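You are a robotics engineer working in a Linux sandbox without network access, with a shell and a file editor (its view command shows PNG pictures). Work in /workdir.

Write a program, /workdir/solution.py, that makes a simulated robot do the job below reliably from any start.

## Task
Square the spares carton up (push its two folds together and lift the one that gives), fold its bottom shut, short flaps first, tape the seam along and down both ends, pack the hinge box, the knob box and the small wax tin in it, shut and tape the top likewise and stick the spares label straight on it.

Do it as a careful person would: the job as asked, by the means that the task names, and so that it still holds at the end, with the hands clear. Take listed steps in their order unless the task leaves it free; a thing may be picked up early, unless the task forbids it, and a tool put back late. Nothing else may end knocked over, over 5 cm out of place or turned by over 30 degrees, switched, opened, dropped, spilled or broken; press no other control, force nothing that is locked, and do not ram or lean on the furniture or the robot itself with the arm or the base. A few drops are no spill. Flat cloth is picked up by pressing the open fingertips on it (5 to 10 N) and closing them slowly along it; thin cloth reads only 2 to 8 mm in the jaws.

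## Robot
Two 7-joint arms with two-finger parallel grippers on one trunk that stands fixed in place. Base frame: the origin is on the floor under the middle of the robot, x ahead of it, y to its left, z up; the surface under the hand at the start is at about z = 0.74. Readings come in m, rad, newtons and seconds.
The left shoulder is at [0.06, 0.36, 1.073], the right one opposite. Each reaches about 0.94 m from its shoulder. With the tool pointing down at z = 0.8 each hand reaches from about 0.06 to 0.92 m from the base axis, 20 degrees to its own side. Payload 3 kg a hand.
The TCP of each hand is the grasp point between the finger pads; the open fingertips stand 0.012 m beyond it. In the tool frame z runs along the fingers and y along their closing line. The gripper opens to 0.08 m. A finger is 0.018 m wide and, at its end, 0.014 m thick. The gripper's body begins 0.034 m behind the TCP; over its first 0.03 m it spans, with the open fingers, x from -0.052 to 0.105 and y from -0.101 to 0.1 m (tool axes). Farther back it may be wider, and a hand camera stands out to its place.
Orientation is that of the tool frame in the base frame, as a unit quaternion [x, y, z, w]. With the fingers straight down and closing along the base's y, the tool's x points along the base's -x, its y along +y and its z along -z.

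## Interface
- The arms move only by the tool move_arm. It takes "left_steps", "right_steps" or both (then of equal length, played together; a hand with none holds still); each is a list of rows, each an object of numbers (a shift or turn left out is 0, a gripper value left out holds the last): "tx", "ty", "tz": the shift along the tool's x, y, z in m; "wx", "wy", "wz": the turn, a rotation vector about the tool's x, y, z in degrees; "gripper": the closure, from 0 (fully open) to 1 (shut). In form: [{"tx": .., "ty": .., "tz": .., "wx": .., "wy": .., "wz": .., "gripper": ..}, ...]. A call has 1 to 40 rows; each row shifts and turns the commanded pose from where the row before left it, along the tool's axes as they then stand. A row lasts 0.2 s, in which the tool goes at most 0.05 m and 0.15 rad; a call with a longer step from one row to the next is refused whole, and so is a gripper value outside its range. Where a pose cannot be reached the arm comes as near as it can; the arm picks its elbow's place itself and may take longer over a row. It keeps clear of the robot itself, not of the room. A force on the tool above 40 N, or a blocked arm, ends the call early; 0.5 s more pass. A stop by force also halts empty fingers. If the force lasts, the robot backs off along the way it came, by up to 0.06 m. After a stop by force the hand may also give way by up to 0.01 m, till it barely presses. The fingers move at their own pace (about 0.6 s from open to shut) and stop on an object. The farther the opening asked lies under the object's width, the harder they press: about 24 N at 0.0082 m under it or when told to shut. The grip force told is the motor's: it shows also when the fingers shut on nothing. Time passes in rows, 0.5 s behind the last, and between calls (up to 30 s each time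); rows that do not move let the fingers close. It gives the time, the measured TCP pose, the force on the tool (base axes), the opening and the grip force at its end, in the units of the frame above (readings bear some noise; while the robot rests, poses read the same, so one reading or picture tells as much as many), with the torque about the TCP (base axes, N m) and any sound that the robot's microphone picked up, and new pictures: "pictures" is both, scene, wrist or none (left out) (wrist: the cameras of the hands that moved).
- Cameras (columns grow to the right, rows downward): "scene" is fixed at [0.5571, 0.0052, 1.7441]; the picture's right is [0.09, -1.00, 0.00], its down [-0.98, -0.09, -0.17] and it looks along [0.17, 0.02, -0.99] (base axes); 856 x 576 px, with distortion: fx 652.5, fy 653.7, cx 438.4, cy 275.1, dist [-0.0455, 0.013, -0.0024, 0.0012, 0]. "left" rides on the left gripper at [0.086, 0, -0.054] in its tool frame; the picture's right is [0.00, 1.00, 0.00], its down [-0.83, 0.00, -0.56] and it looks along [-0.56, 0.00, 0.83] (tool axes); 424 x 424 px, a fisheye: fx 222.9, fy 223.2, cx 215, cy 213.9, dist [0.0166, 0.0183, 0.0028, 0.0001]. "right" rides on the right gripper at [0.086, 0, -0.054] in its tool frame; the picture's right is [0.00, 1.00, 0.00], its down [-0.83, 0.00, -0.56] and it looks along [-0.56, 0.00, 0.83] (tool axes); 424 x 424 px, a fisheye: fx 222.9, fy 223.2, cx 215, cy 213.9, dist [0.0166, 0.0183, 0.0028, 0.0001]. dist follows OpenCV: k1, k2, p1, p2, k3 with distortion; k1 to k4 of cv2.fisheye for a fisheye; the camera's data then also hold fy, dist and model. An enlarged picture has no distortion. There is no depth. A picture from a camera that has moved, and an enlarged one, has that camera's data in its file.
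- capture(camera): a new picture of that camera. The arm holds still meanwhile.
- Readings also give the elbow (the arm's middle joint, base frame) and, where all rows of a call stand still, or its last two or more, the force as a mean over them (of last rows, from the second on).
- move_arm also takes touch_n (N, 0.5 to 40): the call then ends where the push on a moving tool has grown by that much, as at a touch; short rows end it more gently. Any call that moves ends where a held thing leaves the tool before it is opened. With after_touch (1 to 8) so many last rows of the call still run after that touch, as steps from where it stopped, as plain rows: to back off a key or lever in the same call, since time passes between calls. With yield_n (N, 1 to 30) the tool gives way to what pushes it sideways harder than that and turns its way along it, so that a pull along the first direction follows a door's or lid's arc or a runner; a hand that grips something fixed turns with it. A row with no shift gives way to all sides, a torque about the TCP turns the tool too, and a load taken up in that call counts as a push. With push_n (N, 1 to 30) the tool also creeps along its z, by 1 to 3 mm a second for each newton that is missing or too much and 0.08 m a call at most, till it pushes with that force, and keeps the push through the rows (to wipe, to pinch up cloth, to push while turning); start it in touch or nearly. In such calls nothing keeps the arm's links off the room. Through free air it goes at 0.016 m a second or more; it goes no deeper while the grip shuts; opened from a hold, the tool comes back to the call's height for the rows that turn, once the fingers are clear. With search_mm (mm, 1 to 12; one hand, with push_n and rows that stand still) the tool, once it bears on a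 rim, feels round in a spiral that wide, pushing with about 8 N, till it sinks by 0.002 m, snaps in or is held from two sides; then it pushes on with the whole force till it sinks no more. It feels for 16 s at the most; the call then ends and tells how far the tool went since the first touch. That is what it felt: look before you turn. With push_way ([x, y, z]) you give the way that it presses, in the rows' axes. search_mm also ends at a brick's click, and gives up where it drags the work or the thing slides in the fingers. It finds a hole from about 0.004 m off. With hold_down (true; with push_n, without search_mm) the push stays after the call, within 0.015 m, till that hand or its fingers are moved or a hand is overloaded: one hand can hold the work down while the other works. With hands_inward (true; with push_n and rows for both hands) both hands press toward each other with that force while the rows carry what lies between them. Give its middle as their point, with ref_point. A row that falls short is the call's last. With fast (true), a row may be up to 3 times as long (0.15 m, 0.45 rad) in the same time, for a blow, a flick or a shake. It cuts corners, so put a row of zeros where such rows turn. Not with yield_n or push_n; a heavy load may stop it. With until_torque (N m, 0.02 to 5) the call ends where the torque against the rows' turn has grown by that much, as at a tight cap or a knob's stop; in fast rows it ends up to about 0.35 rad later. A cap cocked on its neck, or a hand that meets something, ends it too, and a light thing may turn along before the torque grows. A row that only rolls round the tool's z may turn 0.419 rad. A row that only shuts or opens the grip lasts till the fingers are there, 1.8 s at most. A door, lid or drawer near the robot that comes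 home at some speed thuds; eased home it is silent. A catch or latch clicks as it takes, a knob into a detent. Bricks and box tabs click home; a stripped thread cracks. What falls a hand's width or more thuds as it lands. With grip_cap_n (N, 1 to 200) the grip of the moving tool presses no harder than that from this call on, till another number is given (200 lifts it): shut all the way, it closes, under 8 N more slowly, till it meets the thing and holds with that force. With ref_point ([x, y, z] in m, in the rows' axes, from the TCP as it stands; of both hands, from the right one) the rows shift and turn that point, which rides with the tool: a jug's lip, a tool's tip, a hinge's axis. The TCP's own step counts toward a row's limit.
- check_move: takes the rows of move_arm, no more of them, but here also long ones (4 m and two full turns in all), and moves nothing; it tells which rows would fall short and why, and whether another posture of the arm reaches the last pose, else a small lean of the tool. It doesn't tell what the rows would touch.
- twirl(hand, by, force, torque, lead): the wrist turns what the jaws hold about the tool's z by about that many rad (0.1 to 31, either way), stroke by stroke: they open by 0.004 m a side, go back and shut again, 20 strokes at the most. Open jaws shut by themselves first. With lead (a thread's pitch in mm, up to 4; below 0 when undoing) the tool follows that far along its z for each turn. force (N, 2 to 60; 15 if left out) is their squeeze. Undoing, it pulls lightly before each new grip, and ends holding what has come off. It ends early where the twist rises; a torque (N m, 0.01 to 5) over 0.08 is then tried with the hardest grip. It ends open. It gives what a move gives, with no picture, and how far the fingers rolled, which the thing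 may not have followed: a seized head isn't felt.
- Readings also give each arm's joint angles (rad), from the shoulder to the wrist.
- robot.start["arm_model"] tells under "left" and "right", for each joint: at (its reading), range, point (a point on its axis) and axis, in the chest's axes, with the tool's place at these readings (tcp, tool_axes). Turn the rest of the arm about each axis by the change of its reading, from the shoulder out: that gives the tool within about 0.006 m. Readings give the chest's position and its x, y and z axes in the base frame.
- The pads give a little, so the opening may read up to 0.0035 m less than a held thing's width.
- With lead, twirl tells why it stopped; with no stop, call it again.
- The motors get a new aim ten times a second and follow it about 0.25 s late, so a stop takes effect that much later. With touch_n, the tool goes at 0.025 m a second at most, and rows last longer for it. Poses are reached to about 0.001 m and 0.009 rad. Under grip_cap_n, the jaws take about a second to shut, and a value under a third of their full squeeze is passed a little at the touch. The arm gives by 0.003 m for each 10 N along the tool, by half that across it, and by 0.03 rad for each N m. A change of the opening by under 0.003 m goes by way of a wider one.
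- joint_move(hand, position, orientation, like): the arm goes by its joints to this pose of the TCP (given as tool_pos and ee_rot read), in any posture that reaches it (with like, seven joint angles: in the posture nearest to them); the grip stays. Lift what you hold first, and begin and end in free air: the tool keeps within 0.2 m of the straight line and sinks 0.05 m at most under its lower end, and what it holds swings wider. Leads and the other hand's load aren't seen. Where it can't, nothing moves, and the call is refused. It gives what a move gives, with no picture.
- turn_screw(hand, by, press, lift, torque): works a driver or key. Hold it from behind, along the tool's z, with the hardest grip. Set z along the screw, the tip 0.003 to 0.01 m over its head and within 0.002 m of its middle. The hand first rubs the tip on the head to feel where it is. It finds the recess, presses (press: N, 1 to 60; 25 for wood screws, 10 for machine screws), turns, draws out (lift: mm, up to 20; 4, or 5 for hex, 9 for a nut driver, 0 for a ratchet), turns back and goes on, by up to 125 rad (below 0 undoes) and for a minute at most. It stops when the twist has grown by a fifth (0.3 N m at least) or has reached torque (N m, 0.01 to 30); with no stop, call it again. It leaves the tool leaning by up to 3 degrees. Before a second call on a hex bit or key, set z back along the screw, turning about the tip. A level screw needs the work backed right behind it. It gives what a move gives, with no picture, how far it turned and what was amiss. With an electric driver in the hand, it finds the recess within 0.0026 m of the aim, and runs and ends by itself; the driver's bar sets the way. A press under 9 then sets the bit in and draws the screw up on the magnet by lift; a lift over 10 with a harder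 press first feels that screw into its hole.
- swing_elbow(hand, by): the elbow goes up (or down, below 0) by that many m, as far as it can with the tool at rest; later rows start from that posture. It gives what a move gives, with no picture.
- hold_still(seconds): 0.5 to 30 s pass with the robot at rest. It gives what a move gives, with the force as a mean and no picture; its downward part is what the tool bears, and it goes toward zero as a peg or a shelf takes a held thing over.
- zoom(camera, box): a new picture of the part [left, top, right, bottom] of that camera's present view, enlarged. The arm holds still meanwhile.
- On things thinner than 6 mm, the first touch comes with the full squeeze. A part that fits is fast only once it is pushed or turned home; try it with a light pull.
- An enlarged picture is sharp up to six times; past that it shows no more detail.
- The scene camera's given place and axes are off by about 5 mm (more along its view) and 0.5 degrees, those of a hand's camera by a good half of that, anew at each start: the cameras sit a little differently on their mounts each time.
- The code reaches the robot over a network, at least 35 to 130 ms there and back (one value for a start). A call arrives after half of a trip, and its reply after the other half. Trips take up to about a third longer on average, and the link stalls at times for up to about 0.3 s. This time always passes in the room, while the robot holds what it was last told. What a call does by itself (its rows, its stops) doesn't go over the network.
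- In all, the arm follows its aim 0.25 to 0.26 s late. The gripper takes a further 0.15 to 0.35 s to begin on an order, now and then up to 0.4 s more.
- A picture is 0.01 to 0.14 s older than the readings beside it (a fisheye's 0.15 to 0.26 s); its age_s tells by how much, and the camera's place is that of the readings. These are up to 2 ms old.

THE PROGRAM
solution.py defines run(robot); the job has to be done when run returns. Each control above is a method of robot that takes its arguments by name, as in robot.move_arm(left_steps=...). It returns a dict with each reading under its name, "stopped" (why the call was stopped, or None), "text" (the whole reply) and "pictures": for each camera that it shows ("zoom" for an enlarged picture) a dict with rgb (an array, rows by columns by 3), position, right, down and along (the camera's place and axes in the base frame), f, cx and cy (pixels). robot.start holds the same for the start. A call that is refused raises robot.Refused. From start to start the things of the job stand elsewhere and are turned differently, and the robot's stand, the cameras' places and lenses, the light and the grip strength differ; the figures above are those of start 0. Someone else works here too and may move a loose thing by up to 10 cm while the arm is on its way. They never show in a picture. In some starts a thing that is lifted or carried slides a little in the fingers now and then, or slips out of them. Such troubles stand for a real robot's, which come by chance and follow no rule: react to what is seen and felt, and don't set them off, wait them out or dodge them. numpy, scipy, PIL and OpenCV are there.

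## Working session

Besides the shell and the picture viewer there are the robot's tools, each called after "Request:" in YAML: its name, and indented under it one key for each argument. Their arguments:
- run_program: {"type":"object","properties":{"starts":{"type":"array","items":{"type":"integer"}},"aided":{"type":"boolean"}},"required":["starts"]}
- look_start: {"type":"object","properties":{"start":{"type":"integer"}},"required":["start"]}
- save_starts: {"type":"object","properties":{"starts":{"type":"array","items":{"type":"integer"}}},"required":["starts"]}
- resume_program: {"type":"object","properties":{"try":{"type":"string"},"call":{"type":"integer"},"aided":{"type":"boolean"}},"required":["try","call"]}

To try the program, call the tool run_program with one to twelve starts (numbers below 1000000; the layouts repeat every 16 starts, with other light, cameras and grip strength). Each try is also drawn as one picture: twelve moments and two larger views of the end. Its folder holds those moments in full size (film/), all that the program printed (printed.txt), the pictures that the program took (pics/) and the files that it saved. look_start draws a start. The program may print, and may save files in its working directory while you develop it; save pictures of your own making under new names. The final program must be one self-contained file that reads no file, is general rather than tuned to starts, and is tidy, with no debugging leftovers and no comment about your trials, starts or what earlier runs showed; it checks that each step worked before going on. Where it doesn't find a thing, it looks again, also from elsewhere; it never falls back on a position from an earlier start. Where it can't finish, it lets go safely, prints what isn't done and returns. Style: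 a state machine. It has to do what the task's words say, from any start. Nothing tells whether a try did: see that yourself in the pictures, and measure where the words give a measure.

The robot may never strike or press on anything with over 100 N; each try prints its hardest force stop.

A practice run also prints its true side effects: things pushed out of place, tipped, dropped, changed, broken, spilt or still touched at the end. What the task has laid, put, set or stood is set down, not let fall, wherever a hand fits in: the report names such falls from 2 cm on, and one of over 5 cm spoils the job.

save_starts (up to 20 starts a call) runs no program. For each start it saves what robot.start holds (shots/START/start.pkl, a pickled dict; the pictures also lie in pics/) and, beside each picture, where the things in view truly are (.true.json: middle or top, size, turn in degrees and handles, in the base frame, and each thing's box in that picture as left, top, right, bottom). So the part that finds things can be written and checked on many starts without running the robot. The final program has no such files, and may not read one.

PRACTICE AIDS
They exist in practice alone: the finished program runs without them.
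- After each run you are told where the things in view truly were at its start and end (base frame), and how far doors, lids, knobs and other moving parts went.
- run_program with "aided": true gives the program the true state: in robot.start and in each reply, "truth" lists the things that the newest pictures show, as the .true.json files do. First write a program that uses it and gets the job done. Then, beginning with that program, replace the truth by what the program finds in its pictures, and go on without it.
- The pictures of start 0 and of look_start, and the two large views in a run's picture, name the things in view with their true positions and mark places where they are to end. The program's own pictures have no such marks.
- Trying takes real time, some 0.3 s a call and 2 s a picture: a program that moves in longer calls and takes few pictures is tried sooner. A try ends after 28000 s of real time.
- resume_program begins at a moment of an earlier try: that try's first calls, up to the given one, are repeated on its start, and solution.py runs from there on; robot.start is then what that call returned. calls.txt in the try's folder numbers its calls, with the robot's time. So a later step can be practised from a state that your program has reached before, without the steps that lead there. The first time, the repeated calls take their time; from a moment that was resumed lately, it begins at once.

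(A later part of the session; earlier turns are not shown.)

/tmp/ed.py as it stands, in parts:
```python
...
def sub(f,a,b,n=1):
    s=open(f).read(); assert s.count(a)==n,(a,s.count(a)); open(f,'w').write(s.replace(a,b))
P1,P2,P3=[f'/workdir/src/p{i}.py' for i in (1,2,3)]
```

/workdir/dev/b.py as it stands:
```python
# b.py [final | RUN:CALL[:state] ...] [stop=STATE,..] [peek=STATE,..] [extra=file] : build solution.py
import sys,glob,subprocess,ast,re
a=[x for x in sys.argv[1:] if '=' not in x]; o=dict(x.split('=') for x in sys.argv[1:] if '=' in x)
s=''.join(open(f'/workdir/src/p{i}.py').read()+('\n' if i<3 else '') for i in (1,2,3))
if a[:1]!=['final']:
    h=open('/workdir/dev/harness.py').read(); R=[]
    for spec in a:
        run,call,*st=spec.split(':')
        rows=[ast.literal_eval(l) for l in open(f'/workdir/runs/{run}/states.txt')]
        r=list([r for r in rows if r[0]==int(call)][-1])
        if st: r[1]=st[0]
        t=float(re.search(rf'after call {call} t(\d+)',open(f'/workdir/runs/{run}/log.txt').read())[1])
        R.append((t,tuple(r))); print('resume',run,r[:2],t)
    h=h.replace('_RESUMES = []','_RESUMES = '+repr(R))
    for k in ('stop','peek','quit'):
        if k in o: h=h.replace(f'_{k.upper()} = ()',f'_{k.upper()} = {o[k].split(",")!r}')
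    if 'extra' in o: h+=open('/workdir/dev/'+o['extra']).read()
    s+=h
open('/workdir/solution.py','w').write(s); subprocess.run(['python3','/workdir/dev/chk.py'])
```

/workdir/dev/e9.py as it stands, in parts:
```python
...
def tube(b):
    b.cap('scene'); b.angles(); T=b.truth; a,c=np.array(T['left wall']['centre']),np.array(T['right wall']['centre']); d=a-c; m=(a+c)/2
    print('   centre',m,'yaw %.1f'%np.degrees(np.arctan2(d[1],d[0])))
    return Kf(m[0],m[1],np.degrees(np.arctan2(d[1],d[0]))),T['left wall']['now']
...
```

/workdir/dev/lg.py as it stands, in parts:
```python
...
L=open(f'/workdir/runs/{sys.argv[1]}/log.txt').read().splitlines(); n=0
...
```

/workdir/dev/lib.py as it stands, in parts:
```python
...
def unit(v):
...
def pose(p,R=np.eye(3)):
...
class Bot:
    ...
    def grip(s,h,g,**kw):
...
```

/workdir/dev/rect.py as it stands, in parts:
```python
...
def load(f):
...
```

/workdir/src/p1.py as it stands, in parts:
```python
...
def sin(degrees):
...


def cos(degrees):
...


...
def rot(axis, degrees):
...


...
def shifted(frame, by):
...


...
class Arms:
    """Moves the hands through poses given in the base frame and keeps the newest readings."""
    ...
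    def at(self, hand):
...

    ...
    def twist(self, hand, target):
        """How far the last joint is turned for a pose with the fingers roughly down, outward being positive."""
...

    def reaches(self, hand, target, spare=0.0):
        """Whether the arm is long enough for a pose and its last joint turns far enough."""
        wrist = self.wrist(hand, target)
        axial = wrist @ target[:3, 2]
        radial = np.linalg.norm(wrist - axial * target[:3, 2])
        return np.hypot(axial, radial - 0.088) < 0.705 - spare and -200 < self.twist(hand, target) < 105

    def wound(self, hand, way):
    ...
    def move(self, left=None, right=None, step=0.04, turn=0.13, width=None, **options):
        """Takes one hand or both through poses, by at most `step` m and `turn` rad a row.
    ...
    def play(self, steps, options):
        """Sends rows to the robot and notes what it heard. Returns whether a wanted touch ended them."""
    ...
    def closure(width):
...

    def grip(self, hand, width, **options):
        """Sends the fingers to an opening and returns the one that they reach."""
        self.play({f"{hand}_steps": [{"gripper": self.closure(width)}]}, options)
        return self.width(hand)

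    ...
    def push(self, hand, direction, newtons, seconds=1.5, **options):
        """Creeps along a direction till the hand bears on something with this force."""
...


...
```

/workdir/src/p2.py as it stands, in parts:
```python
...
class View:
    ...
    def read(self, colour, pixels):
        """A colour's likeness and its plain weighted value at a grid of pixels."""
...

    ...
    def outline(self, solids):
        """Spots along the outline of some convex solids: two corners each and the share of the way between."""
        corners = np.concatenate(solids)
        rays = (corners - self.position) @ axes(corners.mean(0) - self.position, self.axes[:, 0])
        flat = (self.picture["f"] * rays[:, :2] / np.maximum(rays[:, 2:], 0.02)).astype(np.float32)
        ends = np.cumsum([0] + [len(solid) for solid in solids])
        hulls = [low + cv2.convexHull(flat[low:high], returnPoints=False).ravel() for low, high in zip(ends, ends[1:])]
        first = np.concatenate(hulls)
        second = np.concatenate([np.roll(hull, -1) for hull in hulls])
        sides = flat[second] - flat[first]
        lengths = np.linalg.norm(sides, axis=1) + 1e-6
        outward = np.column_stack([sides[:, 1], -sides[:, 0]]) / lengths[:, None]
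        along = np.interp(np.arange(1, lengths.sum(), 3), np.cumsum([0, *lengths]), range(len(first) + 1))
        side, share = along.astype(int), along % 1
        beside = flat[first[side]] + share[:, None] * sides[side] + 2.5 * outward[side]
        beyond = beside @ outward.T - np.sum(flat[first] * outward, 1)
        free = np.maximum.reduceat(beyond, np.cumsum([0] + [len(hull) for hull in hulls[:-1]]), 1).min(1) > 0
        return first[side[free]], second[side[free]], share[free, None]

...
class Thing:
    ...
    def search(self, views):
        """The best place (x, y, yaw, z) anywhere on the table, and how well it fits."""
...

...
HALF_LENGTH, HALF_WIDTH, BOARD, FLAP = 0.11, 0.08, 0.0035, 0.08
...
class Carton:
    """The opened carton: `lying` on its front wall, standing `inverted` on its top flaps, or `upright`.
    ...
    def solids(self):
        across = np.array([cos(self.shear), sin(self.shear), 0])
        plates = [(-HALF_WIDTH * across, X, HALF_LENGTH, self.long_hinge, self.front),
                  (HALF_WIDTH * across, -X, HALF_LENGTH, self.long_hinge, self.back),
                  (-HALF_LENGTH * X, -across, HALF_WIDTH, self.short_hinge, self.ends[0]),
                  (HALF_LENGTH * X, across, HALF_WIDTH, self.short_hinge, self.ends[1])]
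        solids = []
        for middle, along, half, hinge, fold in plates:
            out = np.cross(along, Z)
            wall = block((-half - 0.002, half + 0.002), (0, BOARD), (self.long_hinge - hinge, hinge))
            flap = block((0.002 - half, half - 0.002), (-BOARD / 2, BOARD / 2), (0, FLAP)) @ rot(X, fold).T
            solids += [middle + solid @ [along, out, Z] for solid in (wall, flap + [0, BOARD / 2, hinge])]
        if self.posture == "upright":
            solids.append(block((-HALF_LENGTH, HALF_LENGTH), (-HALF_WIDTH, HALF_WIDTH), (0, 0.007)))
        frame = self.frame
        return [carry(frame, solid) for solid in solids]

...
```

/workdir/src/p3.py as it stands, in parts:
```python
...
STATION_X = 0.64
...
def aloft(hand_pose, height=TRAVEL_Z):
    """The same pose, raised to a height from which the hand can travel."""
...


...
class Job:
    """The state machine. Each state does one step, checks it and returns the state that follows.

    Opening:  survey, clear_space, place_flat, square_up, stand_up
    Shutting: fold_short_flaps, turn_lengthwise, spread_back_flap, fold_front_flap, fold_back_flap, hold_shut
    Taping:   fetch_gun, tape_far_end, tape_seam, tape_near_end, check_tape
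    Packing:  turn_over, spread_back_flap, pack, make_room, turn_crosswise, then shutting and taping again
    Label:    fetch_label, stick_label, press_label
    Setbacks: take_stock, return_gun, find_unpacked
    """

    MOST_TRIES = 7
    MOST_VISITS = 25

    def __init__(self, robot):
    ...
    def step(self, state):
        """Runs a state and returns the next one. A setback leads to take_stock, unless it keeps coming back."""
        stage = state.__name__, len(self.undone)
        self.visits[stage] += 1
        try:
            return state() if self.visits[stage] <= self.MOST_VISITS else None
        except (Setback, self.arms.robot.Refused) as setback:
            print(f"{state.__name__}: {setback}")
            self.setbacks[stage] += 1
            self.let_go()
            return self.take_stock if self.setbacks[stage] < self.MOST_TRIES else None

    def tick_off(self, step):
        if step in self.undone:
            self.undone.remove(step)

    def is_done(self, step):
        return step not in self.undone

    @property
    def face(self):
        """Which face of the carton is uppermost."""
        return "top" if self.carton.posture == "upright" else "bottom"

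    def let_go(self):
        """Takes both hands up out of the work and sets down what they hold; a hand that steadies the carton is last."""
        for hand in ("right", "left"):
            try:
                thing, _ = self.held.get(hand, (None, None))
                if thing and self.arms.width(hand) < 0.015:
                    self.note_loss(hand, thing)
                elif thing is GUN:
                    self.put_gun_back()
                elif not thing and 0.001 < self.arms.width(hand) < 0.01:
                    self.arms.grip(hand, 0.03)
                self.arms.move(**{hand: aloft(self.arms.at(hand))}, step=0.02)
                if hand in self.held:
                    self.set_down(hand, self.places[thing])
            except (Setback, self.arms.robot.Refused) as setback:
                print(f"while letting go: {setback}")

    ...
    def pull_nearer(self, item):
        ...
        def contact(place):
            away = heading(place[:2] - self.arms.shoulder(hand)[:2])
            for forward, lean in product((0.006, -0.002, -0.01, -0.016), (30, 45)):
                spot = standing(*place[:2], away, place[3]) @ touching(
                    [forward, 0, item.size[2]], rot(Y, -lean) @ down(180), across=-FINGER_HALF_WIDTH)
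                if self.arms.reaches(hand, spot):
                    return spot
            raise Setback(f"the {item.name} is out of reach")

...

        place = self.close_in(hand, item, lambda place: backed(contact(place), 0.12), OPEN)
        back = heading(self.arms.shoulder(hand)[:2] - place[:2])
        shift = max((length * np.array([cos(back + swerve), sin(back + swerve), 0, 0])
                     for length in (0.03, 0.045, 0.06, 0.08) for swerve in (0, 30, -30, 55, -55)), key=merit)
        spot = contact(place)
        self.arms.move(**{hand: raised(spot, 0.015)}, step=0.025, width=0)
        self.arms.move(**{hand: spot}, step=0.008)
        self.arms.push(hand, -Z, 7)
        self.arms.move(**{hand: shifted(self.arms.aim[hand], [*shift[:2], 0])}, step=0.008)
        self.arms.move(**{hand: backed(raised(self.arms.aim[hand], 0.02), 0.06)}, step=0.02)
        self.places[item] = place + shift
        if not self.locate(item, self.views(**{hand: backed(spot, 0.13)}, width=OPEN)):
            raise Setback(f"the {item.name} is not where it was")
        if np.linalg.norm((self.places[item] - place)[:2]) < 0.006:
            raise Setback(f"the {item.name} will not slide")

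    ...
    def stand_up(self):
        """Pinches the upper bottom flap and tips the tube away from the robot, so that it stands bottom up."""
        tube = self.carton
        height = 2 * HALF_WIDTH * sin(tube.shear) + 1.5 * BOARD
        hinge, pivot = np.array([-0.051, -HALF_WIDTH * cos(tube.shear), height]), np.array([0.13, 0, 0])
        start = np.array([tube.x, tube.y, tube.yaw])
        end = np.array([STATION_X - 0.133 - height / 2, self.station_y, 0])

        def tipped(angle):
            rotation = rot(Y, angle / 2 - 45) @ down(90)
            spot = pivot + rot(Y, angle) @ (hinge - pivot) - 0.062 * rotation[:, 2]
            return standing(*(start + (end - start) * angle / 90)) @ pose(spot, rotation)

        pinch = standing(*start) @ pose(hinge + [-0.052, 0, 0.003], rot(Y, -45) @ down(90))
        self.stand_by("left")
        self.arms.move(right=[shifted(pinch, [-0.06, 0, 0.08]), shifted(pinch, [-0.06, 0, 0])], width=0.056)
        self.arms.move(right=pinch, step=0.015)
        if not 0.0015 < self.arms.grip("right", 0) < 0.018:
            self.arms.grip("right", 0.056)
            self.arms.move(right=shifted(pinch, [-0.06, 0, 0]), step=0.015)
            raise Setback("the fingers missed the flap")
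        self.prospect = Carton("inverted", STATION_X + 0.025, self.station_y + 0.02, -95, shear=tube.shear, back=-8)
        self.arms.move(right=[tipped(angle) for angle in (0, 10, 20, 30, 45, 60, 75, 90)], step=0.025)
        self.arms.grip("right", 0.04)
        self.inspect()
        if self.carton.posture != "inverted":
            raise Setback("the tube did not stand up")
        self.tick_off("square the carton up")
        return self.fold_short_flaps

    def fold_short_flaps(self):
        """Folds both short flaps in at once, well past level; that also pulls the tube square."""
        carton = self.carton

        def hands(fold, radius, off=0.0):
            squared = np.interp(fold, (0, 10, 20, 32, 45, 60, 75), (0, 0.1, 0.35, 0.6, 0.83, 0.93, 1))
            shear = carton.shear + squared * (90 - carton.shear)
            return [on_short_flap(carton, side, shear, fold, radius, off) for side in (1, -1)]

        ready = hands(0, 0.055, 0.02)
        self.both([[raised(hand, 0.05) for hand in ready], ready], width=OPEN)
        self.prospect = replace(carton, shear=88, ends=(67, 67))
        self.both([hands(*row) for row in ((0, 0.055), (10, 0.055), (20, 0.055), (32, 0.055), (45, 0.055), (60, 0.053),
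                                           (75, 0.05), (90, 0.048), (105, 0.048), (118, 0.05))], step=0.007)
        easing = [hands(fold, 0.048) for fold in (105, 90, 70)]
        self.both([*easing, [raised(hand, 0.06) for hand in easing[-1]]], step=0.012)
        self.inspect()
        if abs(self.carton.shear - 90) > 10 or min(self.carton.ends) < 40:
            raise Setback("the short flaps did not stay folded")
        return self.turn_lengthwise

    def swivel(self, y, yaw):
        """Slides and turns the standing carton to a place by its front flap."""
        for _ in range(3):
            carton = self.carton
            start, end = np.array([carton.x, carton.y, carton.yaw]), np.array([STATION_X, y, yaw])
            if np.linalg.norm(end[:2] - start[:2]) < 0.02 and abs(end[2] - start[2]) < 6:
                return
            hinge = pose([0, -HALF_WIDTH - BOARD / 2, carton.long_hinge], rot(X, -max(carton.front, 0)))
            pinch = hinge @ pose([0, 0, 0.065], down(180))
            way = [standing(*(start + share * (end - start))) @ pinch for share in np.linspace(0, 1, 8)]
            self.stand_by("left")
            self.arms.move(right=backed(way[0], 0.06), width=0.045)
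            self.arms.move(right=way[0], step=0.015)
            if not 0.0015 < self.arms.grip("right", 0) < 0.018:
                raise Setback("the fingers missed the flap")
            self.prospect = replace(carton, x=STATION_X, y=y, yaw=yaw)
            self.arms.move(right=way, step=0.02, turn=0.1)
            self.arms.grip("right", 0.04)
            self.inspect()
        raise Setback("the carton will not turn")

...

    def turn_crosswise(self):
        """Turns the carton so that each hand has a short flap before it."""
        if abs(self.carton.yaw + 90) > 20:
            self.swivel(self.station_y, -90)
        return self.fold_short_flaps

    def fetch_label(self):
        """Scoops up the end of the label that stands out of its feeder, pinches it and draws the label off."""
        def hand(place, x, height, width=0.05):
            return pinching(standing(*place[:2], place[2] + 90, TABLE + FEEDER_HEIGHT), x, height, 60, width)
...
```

View /workdir/runs/059_start301/film.png

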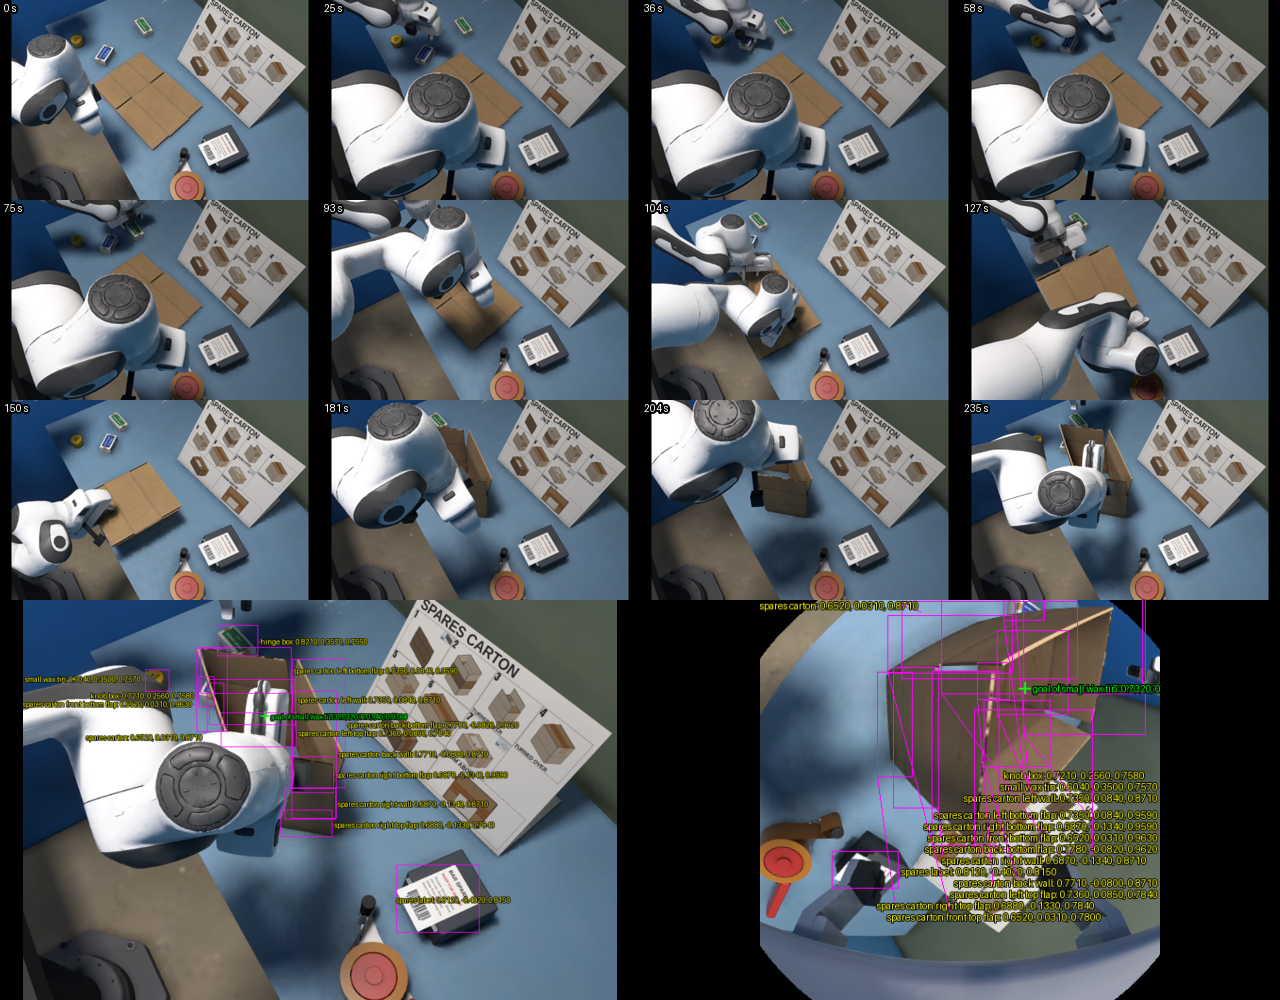

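```bash
cd /workdir; python3 dev/lg.py 059_start309 18 95 | cut -c1-170 | grep -v "stand_by\|lift_elbow\|let_go\|fit red\|fit card\|fit blue\|shaded\|table_views\|sees_tube" | head -80; python3 - <<'E'
import glob,re,numpy as np
# largest surprise in the carton's place at an inspection
R=[]
for d in sorted(glob.glob('runs/0[45]*_*')):
    try: L=open(d+'/log.txt').read()
    except: continue
    for m in re.finditer(r'views:\d+<inspect:\d+[^\n]*\n(?:  \d+ t\d+ lift[^\n]*\n)*    fit shaded card \[([^\]]*)\] score ([\d.]+) from \[([^\]]*)\]',L):
        a,b=np.array(m[1].split(),float),np.array(m[3].split(),float); st=re.findall(r'STATE (\w+)',L[:m.start()])[-1]
        if st not in('stand_up','take_stock'): R.append((round(np.hypot(*(a[:2]-b[:2]))*1000),round(a[2]-b[2]),d[-12:],st))
R.sort(reverse=True); print(len(R),R[:25])
E
```

```text
18 t39 set_down:923<logged:1719 L[.695 .329 .865] f[.4 -.1 .3] w67.7
STATE clear_space after call 18 t39
20 t48 views<close_in:823<pull_nearer:972 L[.846 .157 .889] f[.5 .1 -.8] w79.6
fit green [.898 .143 67.033 .74] score .98 from [.894 .144 68.731]
22 t51 pull_nearer:977<logged:1719 L[.9 .142 .8] f[.8 .6 -.2] w.0
23 t52 pull_nearer:978<logged:1719 L[.903 .142 .785] f[.4 -.4 -.2] w.0
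24 t55 push:261<pull_nearer:979 L[.903 .142 .785] f[.6 .7 6.1] w.0
25 t57 pull_nearer:980<logged:1719 L[.845 .157 .781] f[-.6 -.9 .4] w.0
26 t59 pull_nearer:981<logged:1719 L[.803 .167 .842] f[-.5 -.5 -.2] w.0
27 t61 views<pull_nearer:983 L[.813 .166 .877] f[.4 -.9 .1] w80.0
fit green [.895 .141 68.297 .74] score .96 from [.894 .142 75.]
SETBACK clear_space: Setback('the hinge box will not slide')
STATE take_stock after call 30 t66
fit green [.897 .141 68.249 .74] score .68 from [.895 .141 68.297]
fit yellow [.915 .369 -.134 .74] score .88 from [.908 .367 -.043]
fit yellow [.914 .368 -.101 .74] score 1.00 from [.908 .367 -.043]
STATE clear_space after call 40 t91
42 t100 views<close_in:823<pull_nearer:972 L[.818 .162 .869] f[1.1 -.1 -.3] w80.0
fit green [.895 .141 68.23 .74] score .99 from [.897 .141 68.249]
44 t103 pull_nearer:977<logged:1719 L[.899 .14 .8] f[.5 .2 -.7] w.0
45 t104 pull_nearer:978<logged:1719 L[.899 .14 .785] f[.1 -.2 1.6] w.0
46 t106 push:261<pull_nearer:979 L[.899 .14 .785] f[-3.2 1.6 6.6] w.0
47 t109 pull_nearer:980<logged:1719 L[.841 .155 .78] f[-.3 .2 .3] w.0
48 t111 pull_nearer:981<logged:1719 L[.8 .166 .844] f[-.9 -.1 -1.] w.0
49 t112 views<pull_nearer:983 L[.81 .163 .877] f[-.5 -.9 .6] w79.8
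fit green [.892 .141 67.796 .74] score .97 from [.891 .142 75.]
SETBACK clear_space: Setback('the hinge box will not slide')
STATE take_stock after call 52 t117
fit green [.894 .141 67.658 .74] score .66 from [.892 .141 67.796]
fit yellow [.915 .369 -.117 .74] score .93 from [.914 .368 -.101]
fit yellow [.914 .369 -.139 .74] score 1.00 from [.914 .368 -.101]
STATE clear_space after call 60 t140
62 t149 views<close_in:823<pull_nearer:972 L[.817 .162 .87] f[.6 -.2 -.4] w79.8
fit green [.892 .141 67.638 .74] score .99 from [.894 .141 67.658]
64 t152 pull_nearer:977<logged:1719 L[.899 .139 .8] f[.3 .4 .2] w.1
65 t154 pull_nearer:978<logged:1719 L[.9 .14 .785] f[-.5 -.5 .2] w.1
66 t156 push:261<pull_nearer:979 L[.901 .14 .785] f[-.5 .8 6.2] w.1
67 t158 pull_nearer:980<logged:1719 L[.843 .154 .785] f[1.4 -.7 5.1] w.1
68 t160 pull_nearer:981<logged:1719 L[.813 .163 .852] f[-.5 .3 -.6] w.1
69 t162 views<pull_nearer:983 L[.837 .156 .898] f[1.1 .8 -.9] w79.9
fit green [.836 .155 70.703 .74] score 1.00 from [.834 .157 67.638]
STATE clear_space after call 70 t163
72 t172 views<close_in:823<pick_up:892 L[.817 .16 .886] f[-.7 -.2 .3] w79.9
fit green [.836 .157 70.58 .74] score .99 from [.836 .155 70.703]
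74 t174 pick_up:894<logged:1719 L[.826 .158 .816] f[0. -.4 -.1] w70.1
75 t177 pick_up:895<logged:1719 L[.835 .158 .767] f[0. .5 .1] w70.1
76 t179 grip<pick_up:897 L[.835 .158 .767] f[.5 -1.1 2.8] w49.5 g40
77 t181 pick_up:902<logged:1719 L[.835 .157 .825] f[-.9 -.2 -1.8] w49.5
78 t184 set_down:919<logged:1719 L[.796 .454 .792] f[.4 -.3 -1.6] w49.5
79 t186 feel:251<set_down:920 L[.795 .455 .767] f[.7 -.3 -.5] w49.5 TOUCH 3 (
80 t187 feel:251<set_down:920 L[.795 .455 .767] f[-.8 0. 1.] w49.5 g39 TOUCH 1 (
81 t189 grip<release:913<set_down:921 L[.795 .455 .767] f[-.1 0. -.6] w65.5
82 t190 set_down:923<logged:1719 L[.78 .453 .856] f[.1 0. .5] w65.5
STATE clear_space after call 82 t190
84 t199 views<close_in:823<pick_up:892 L[.858 .35 .876] f[-.5 -.2 -.4] w79.7
fit yellow [.915 .368 -.267 .74] score 1.00 from [.914 .369 -.139]
fit yellow [.915 .368 -.734 .74] score 1.00 from [.914 .369 -.139]
86 t201 pick_up:894<logged:1719 L[.89 .36 .816] f[-.4 .3 -.5] w79.7
87 t204 pick_up:895<logged:1719 L[.914 .369 .773] f[-1.4 -.9 -.3] w79.7
88 t206 grip<pick_up:897 L[.914 .369 .773] f[.2 -1. .8] w54.7 g40
89 t208 pick_up:902<logged:1719 L[.914 .369 .834] f[.3 -1.1 0.] w54.7
90 t211 set_down:919<logged:1719 L[.693 .456 .799] f[.1 -.7 -.1] w54.7
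91 t213 feel:251<set_down:920 L[.694 .453 .773] f[.1 .2 -1.1] w54.7 TOUCH 3 (
92 t214 feel:251<set_down:920 L[.695 .454 .774] f[-.7 .5 1.6] w54.7 g41 TOUCH 1 (
93 t215 grip<release:913<set_down:921 L[.695 .454 .774] f[-.4 .3 .4] w70.6
94 t217 set_down:923<logged:1719 L[.653 .434 .851] f[1.1 -.3 -.8] w70.6
STATE clear_space after call 94 t217
STATE place_flat after call 94 t217
95 t222 views<look_at_flat:1040<place_flat:1058 L[.667 .135 1.013] f[0. .1 .4] w70.6 R[.665 -.105 1.014] f[-.4 -.6 .1] w79.9

1121 [(68, 0, '042_start226', 'run_tape'), (61, 3, '042_start234', 'run_tape'), (43, 0, '042_start231', 'run_tape'), (27, 0, '040_start200', 'fold_front_flap'), (16, 7, '042_start231', 'run_tape'), (10, 0, '049_start264', 'spread_back_flap'), (10, 0, '042_start231', 'run_tape'), (9, 2, '042_start231', 'pack'), (9, 2, '042_start226', 'run_tape'), (9, 1, '045_start228', 'turn_over'), (9, 0, '059_start311', 'make_room'), (9, 0, '058_start293', 'turn_over'), (9, 0, '051_start287', 'spread_back_flap'), (9, 0, '047_start264', 'spread_back_flap'), (9, 0, '042_start226', 'run_tape'), (9, -1, '058_start287', 'turn_lengthwise'), (9, -1, '047_start262', 'make_room'), (9, -1, '047_start262', 'make_room'), (8, 0, '058_start287', 'spread_back_flap'), (8, 0, '051_start293', 'fold_back_flap'), (8, 0, '047_start262', 'spread_back_flap'), (8, 0, '042_start231', 'run_tape'), (7, 1, '051_start293', 'fold_short_flaps'), (7, 1, '042_start226', 'run_tape'), (7, 0, '059_start302', 'fold_back_flap')]
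```

```bash
cd /workdir; cat > dev/pn.py <<'E'
import glob,re,pickle,sys,numpy as np
from scipy.spatial.transform import Rotation
for d in sorted(glob.glob('/workdir/runs/'+sys.argv[1])):
    try: L=open(d+'/log.txt').read(); J={j[0]:j[2] for j in pickle.load(open(d+'/joints.pkl','rb'))}
    except: continue
    for m in re.finditer(r'  (\d+) t\d+ push:\d+<pull_nearer\S* ([LR])\[([^\]]*)\] f\[([^\]]*)\][^\n]*\n  \d+ t\d+ \S+ [LR]\[([^\]]*)\] f\[([^\]]*)\]',L):
        a=re.findall(r'fit (\w+) \[([^\]]*)\]',L[:m.start()])[-1]; b=re.search(r'fit (\w+) \[([^\]]*)\]',L[m.end():])
        h={'L':'left','R':'right'}[m[2]]; R=Rotation.from_quat(J[int(m[1])][h+'_ee_rot']).as_matrix()
        A,B,P,Q=(np.array(x.split(),float) for x in (a[1],b[2],m[3],m[5])); u=R[:2,2]/np.linalg.norm(R[:2,2]); tip=P+R@[-.009,0,.012]
        print(d[-12:],a[0],h,'lean %.0f fwd %.0f hand %.0f item %.0f'%(np.degrees(np.arccos(-R[2,2])),(tip[:2]-A[:2])@u*1000,np.linalg.norm((P-Q)[:2])*1000,np.linalg.norm((A-B)[:2])*1000),m[4],'|',m[6])
E
python3 dev/pn.py '0[345]*_*'
```

```text
045_start249 green left lean 30 fwd 6 hand 28 item 31 -1.4  1.1  5.7 |  3.2 -0.3  5.9
045_start249 yellow left lean 45 fwd -1 hand 45 item 47  0.8 -0.2  6.2 |  1.7 -1.7  6.4
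047_start257 yellow left lean 45 fwd 6 hand 29 item 32 -3.   0.3  7.  | 1.4 1.3 6.3
047_start258 yellow left lean 45 fwd 7 hand 28 item 33 -2.1 -0.7  8.4 | 3.4 0.4 7.8
047_start261 green left lean 45 fwd 7 hand 58 item 61 -4.2  1.1  6.1 |  3.3 -0.7  5.8
049_start258 yellow left lean 45 fwd 6 hand 28 item 32 1.6 0.3 5.5 |  1.9 -1.   5.8
050_start258 yellow left lean 45 fwd 7 hand 28 item 33 0.1 0.2 6.8 | 1.6 0.3 6.7
050_start261 green left lean 46 fwd 7 hand 61 item 4 -0.3  0.8  6.  |  0.1 -0.1 -0.3
050_start261 green left lean 45 fwd 6 hand 58 item 58 -3.5  0.2  6.1 |  1.1 -1.1  4.4
051_start273 yellow left lean 45 fwd 5 hand 28 item 32 -2.2  0.8  6.3 |  1.1 -0.8  6.1
051_start276 yellow left lean 45 fwd 5 hand 29 item 34 -2.5  0.2  6.5 |  2.2 -1.   6.1
051_start281 green left lean 30 fwd 7 hand 28 item 32  0.1 -0.8  7.5 |  2.4 -0.6  4.9
051_start281 yellow left lean 45 fwd 0 hand 44 item 12 -2.   0.9  5.6 | -2.4 -0.4  5.8
051_start281 yellow left lean 45 fwd 7 hand 28 item 33 -2.3  0.7  7.1 |  2.4 -2.3  7.1
051_start285 green left lean 30 fwd 7 hand 45 item 42 -1.3  1.1  5.5 |  1.2 -0.1  5.3
051_start287 yellow left lean 45 fwd 7 hand 30 item 32  0.3 -0.7  7.3 | 0.9 0.1 5.4
051_start290 yellow left lean 45 fwd 6 hand 29 item 31 -3.5  0.1  7.3 | 2.3 0.7 5.4
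051_start293 green left lean 45 fwd 7 hand 58 item 59 -1.   0.5  6.8 | 3.6 1.2 8. 
058_start285 green left lean 30 fwd 7 hand 44 item 44 -2.  -0.1  7.8 |  1.6 -1.1  6.4
058_start287 yellow left lean 46 fwd 7 hand 30 item 32 -0.8  0.4  7.2 |  0.6 -0.3  6.9
058_start293 green left lean 45 fwd 6 hand 58 item 59 -2.6  0.8  6.  |  3.2 -0.3  7. 
058_start297 green left lean 30 fwd 6 hand 28 item 30 -1.8  0.7  6.9 |  2.8 -0.9  6.4
058_start297 yellow left lean 46 fwd -1 hand 43 item 47 -2.2  0.2  6.8 |  2.1 -1.7  5.6
059_start301 green left lean 30 fwd 7 hand 44 item 44 -2.4  0.9  6.9 |  2.9 -2.6  6.1
059_start303 yellow left lean 45 fwd 7 hand 28 item 29 -2.   0.9  6.3 | 0.8 0.2 4.7
059_start305 yellow left lean 45 fwd 6 hand 29 item 33 -2.3  0.9  7.6 | 0.8 0.8 4.8
059_start306 yellow left lean 45 fwd 7 hand 29 item 20 -1.7  0.   7.  | 2.4 1.2 6.1
059_start308 yellow left lean 45 fwd 6 hand 30 item 33 -0.2 -0.5  5.8 |  2.5 -0.6  7.4
059_start309 green left lean 46 fwd 7 hand 60 item 4 0.6 0.7 6.1 | -0.6 -0.9  0.4
059_start309 green left lean 45 fwd 6 hand 60 item 3 -3.2  1.6  6.6 | -0.3  0.2  0.3
059_start309 green left lean 30 fwd 7 hand 60 item 58 -0.5  0.8  6.2 |  1.4 -0.7  5.1
```

```bash
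cd /workdir; cp -r src dev/src_ctx14a; grep -n "\.grip(" src/p3.py | grep -n "=" | grep "_n=" ; cat > /tmp/e.py <<'E'
exec(open('/tmp/ed.py').read())
sub(P2,'''        along = np.interp(np.arange(1, lengths.sum(), 3), np.cumsum([0, *lengths]), range(len(first) + 1))
''','''        marks = np.cumsum([0, *lengths])
        along = np.interp(np.arange(1, marks[-1] - 0.1, 3), marks, range(len(marks)))
''')
sub(P1,'''    def grip(self, hand, width, **options):
        """Sends the fingers to an opening and returns the one that they reach."""
        self.play({f"{hand}_steps": [{"gripper": self.closure(width)}]}, options)
''','''    def grip(self, hand, width, newtons=200):
        """Sends the fingers to an opening, with so much squeeze at most, and returns the one that they reach."""
        self.play({f"{hand}_steps": [{"gripper": self.closure(width)}]}, {"grip_cap_n": newtons})
''')
sub(P1,'''    def reaches(self, hand, target, spare=0.0):
        """Whether the arm is long enough for a pose and its last joint turns far enough."""
        wrist = self.wrist(hand, target)
        axial = wrist @ target[:3, 2]
        radial = np.linalg.norm(wrist - axial * target[:3, 2])
        return np.hypot(axial, radial - 0.088) < 0.705 - spare and -200 < self.twist(hand, target) < 105
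''','''    def slack(self, hand, target):
        """By how much the arm is longer than a pose needs."""
        wrist = self.wrist(hand, target)
        axial = wrist @ target[:3, 2]
        radial = np.linalg.norm(wrist - axial * target[:3, 2])
        return 0.705 - np.hypot(axial, radial - 0.088)

    def reaches(self, hand, target, spare=0.0):
        """Whether the arm is long enough for a pose and its last joint turns far enough."""
        return self.slack(hand, target) > spare and -200 < self.twist(hand, target) < 105

    def drawn_in(self, hand, target):
        """A pose, brought nearer to the shoulder if the arm is too short for it."""
        return shifted(target, 1.5 * min(self.slack(hand, target) - 0.01, 0) * unit(self.wrist(hand, target) * (X + Y)))
''')
sub(P3,'''                self.arms.move(**{hand: aloft(self.arms.at(hand))}, step=0.02)
''','''                self.arms.move(**{hand: self.arms.drawn_in(hand, aloft(self.arms.at(hand)))}, step=0.02)
''')
sub(P3,'''        except (Setback, self.arms.robot.Refused) as setback:
            print(f"{state.__name__}: {setback}")
''','''        except Exception as setback:  # Whatever went wrong, the hands have to let go safely.
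            print(f"{state.__name__}: {setback}")
''')
sub(P3,'''            for forward, lean in product((0.006, -0.002, -0.01, -0.016), (30, 45)):
''','''            for lean, forward in (*product((30, 37, 45), (0.006, -0.002)), (45, -0.01), (45, -0.016)):
''')
sub(P3,'''        self.arms.push(hand, -Z, 7)
''','''        self.arms.push(hand, -Z, 12)
''')
sub(P3,'''        """Pinches the upper bottom flap and tips the tube away from the robot, so that it stands bottom up."""
''','''        """Pinches the upper bottom flap, lightly so that it can swivel, and tips the tube till it stands bottom up."""
''')
sub(P3,'''        if not 0.0015 < self.arms.grip("right", 0) < 0.018:
            self.arms.grip("right", 0.056)
''','''        if not 0.0015 < self.arms.grip("right", 0, newtons=30) < 0.018:
            self.arms.grip("right", 0.056)
''')
sub(P3,'''Carton("inverted", STATION_X + 0.025, self.station_y + 0.02, -95, shear=tube.shear, back=-8)''','''Carton("inverted", STATION_X + 0.01, self.station_y + 0.01, -92, shear=tube.shear, back=-8)''')
sub(P3,'''        self.tick_off("square the carton up")
        return self.fold_short_flaps
''','''        self.tick_off("square the carton up")
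        return self.turn_crosswise
''')
sub(P3,'''            hinge = pose([0, -HALF_WIDTH - BOARD / 2, carton.long_hinge], rot(X, -max(carton.front, 0)))
''','''            middle = carton.long_hinge * Z - HALF_WIDTH * carton.across - BOARD / 2 * Y
            hinge = pose(middle, rot(X, -max(carton.front, 0)))
''')
sub(P2,'''        across = np.array([cos(self.shear), sin(self.shear), 0])
        plates =''','''        across = self.across
        plates =''')
sub(P2,'''    @property
    def long_hinge(self):
''','''    @property
    def across(self):
        """The direction of the short walls."""
        return np.array([cos(self.shear), sin(self.shear), 0])

    @property
    def long_hinge(self):
''')
old='''    def turn_crosswise(self):
        """Turns the carton so that each hand has a short flap before it."""
        if abs(self.carton.yaw + 90) > 20:
            self.swivel(self.station_y, -90)
        return self.fold_short_flaps

'''
sub(P3,old,'')
sub(P3,'''    def fold_short_flaps(self):
''','''    def turn_crosswise(self):
        """Brings the carton to the station, turned so that each hand has a short flap before it."""
        carton = self.carton
        if abs(carton.yaw + 90) > 20 or np.hypot(carton.x - STATION_X, carton.y - self.station_y) > 0.045:
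            self.swivel(self.station_y, -90)
        return self.fold_short_flaps

    def fold_short_flaps(self):
''')
sub(P3,'''    Shutting: fold_short_flaps, turn_lengthwise, spread_back_flap, fold_front_flap, fold_back_flap, hold_shut
''','''    Shutting: turn_crosswise, fold_short_flaps, turn_lengthwise, spread_back_flap, fold_front_flap, fold_back_flap
''')
sub(P3,'''    Taping:   fetch_gun,''','''    Taping:   hold_shut, fetch_gun,''')
sub(P3,'''make_room, turn_crosswise, then shutting''','''make_room, then shutting''')
E
python3 /tmp/e.py
cat > dev/x10.py <<'E'

# start 301 keeps its hard pinch, to try the slide back to the station
_grip = Arms.grip
def _g(self, hand, width, newtons=200):
    T = {t["name"]: t for t in self.robot.start.get("truth") or []}
    if abs(T["hinge box"]["centre"][1] - 0.263) < 0.003: newtons = 200
    return _grip(self, hand, width, newtons)
Arms.grip = _g
E
python3 dev/b.py stop=spread_back_flap extra=x10.py
```

```text
(no output)
```

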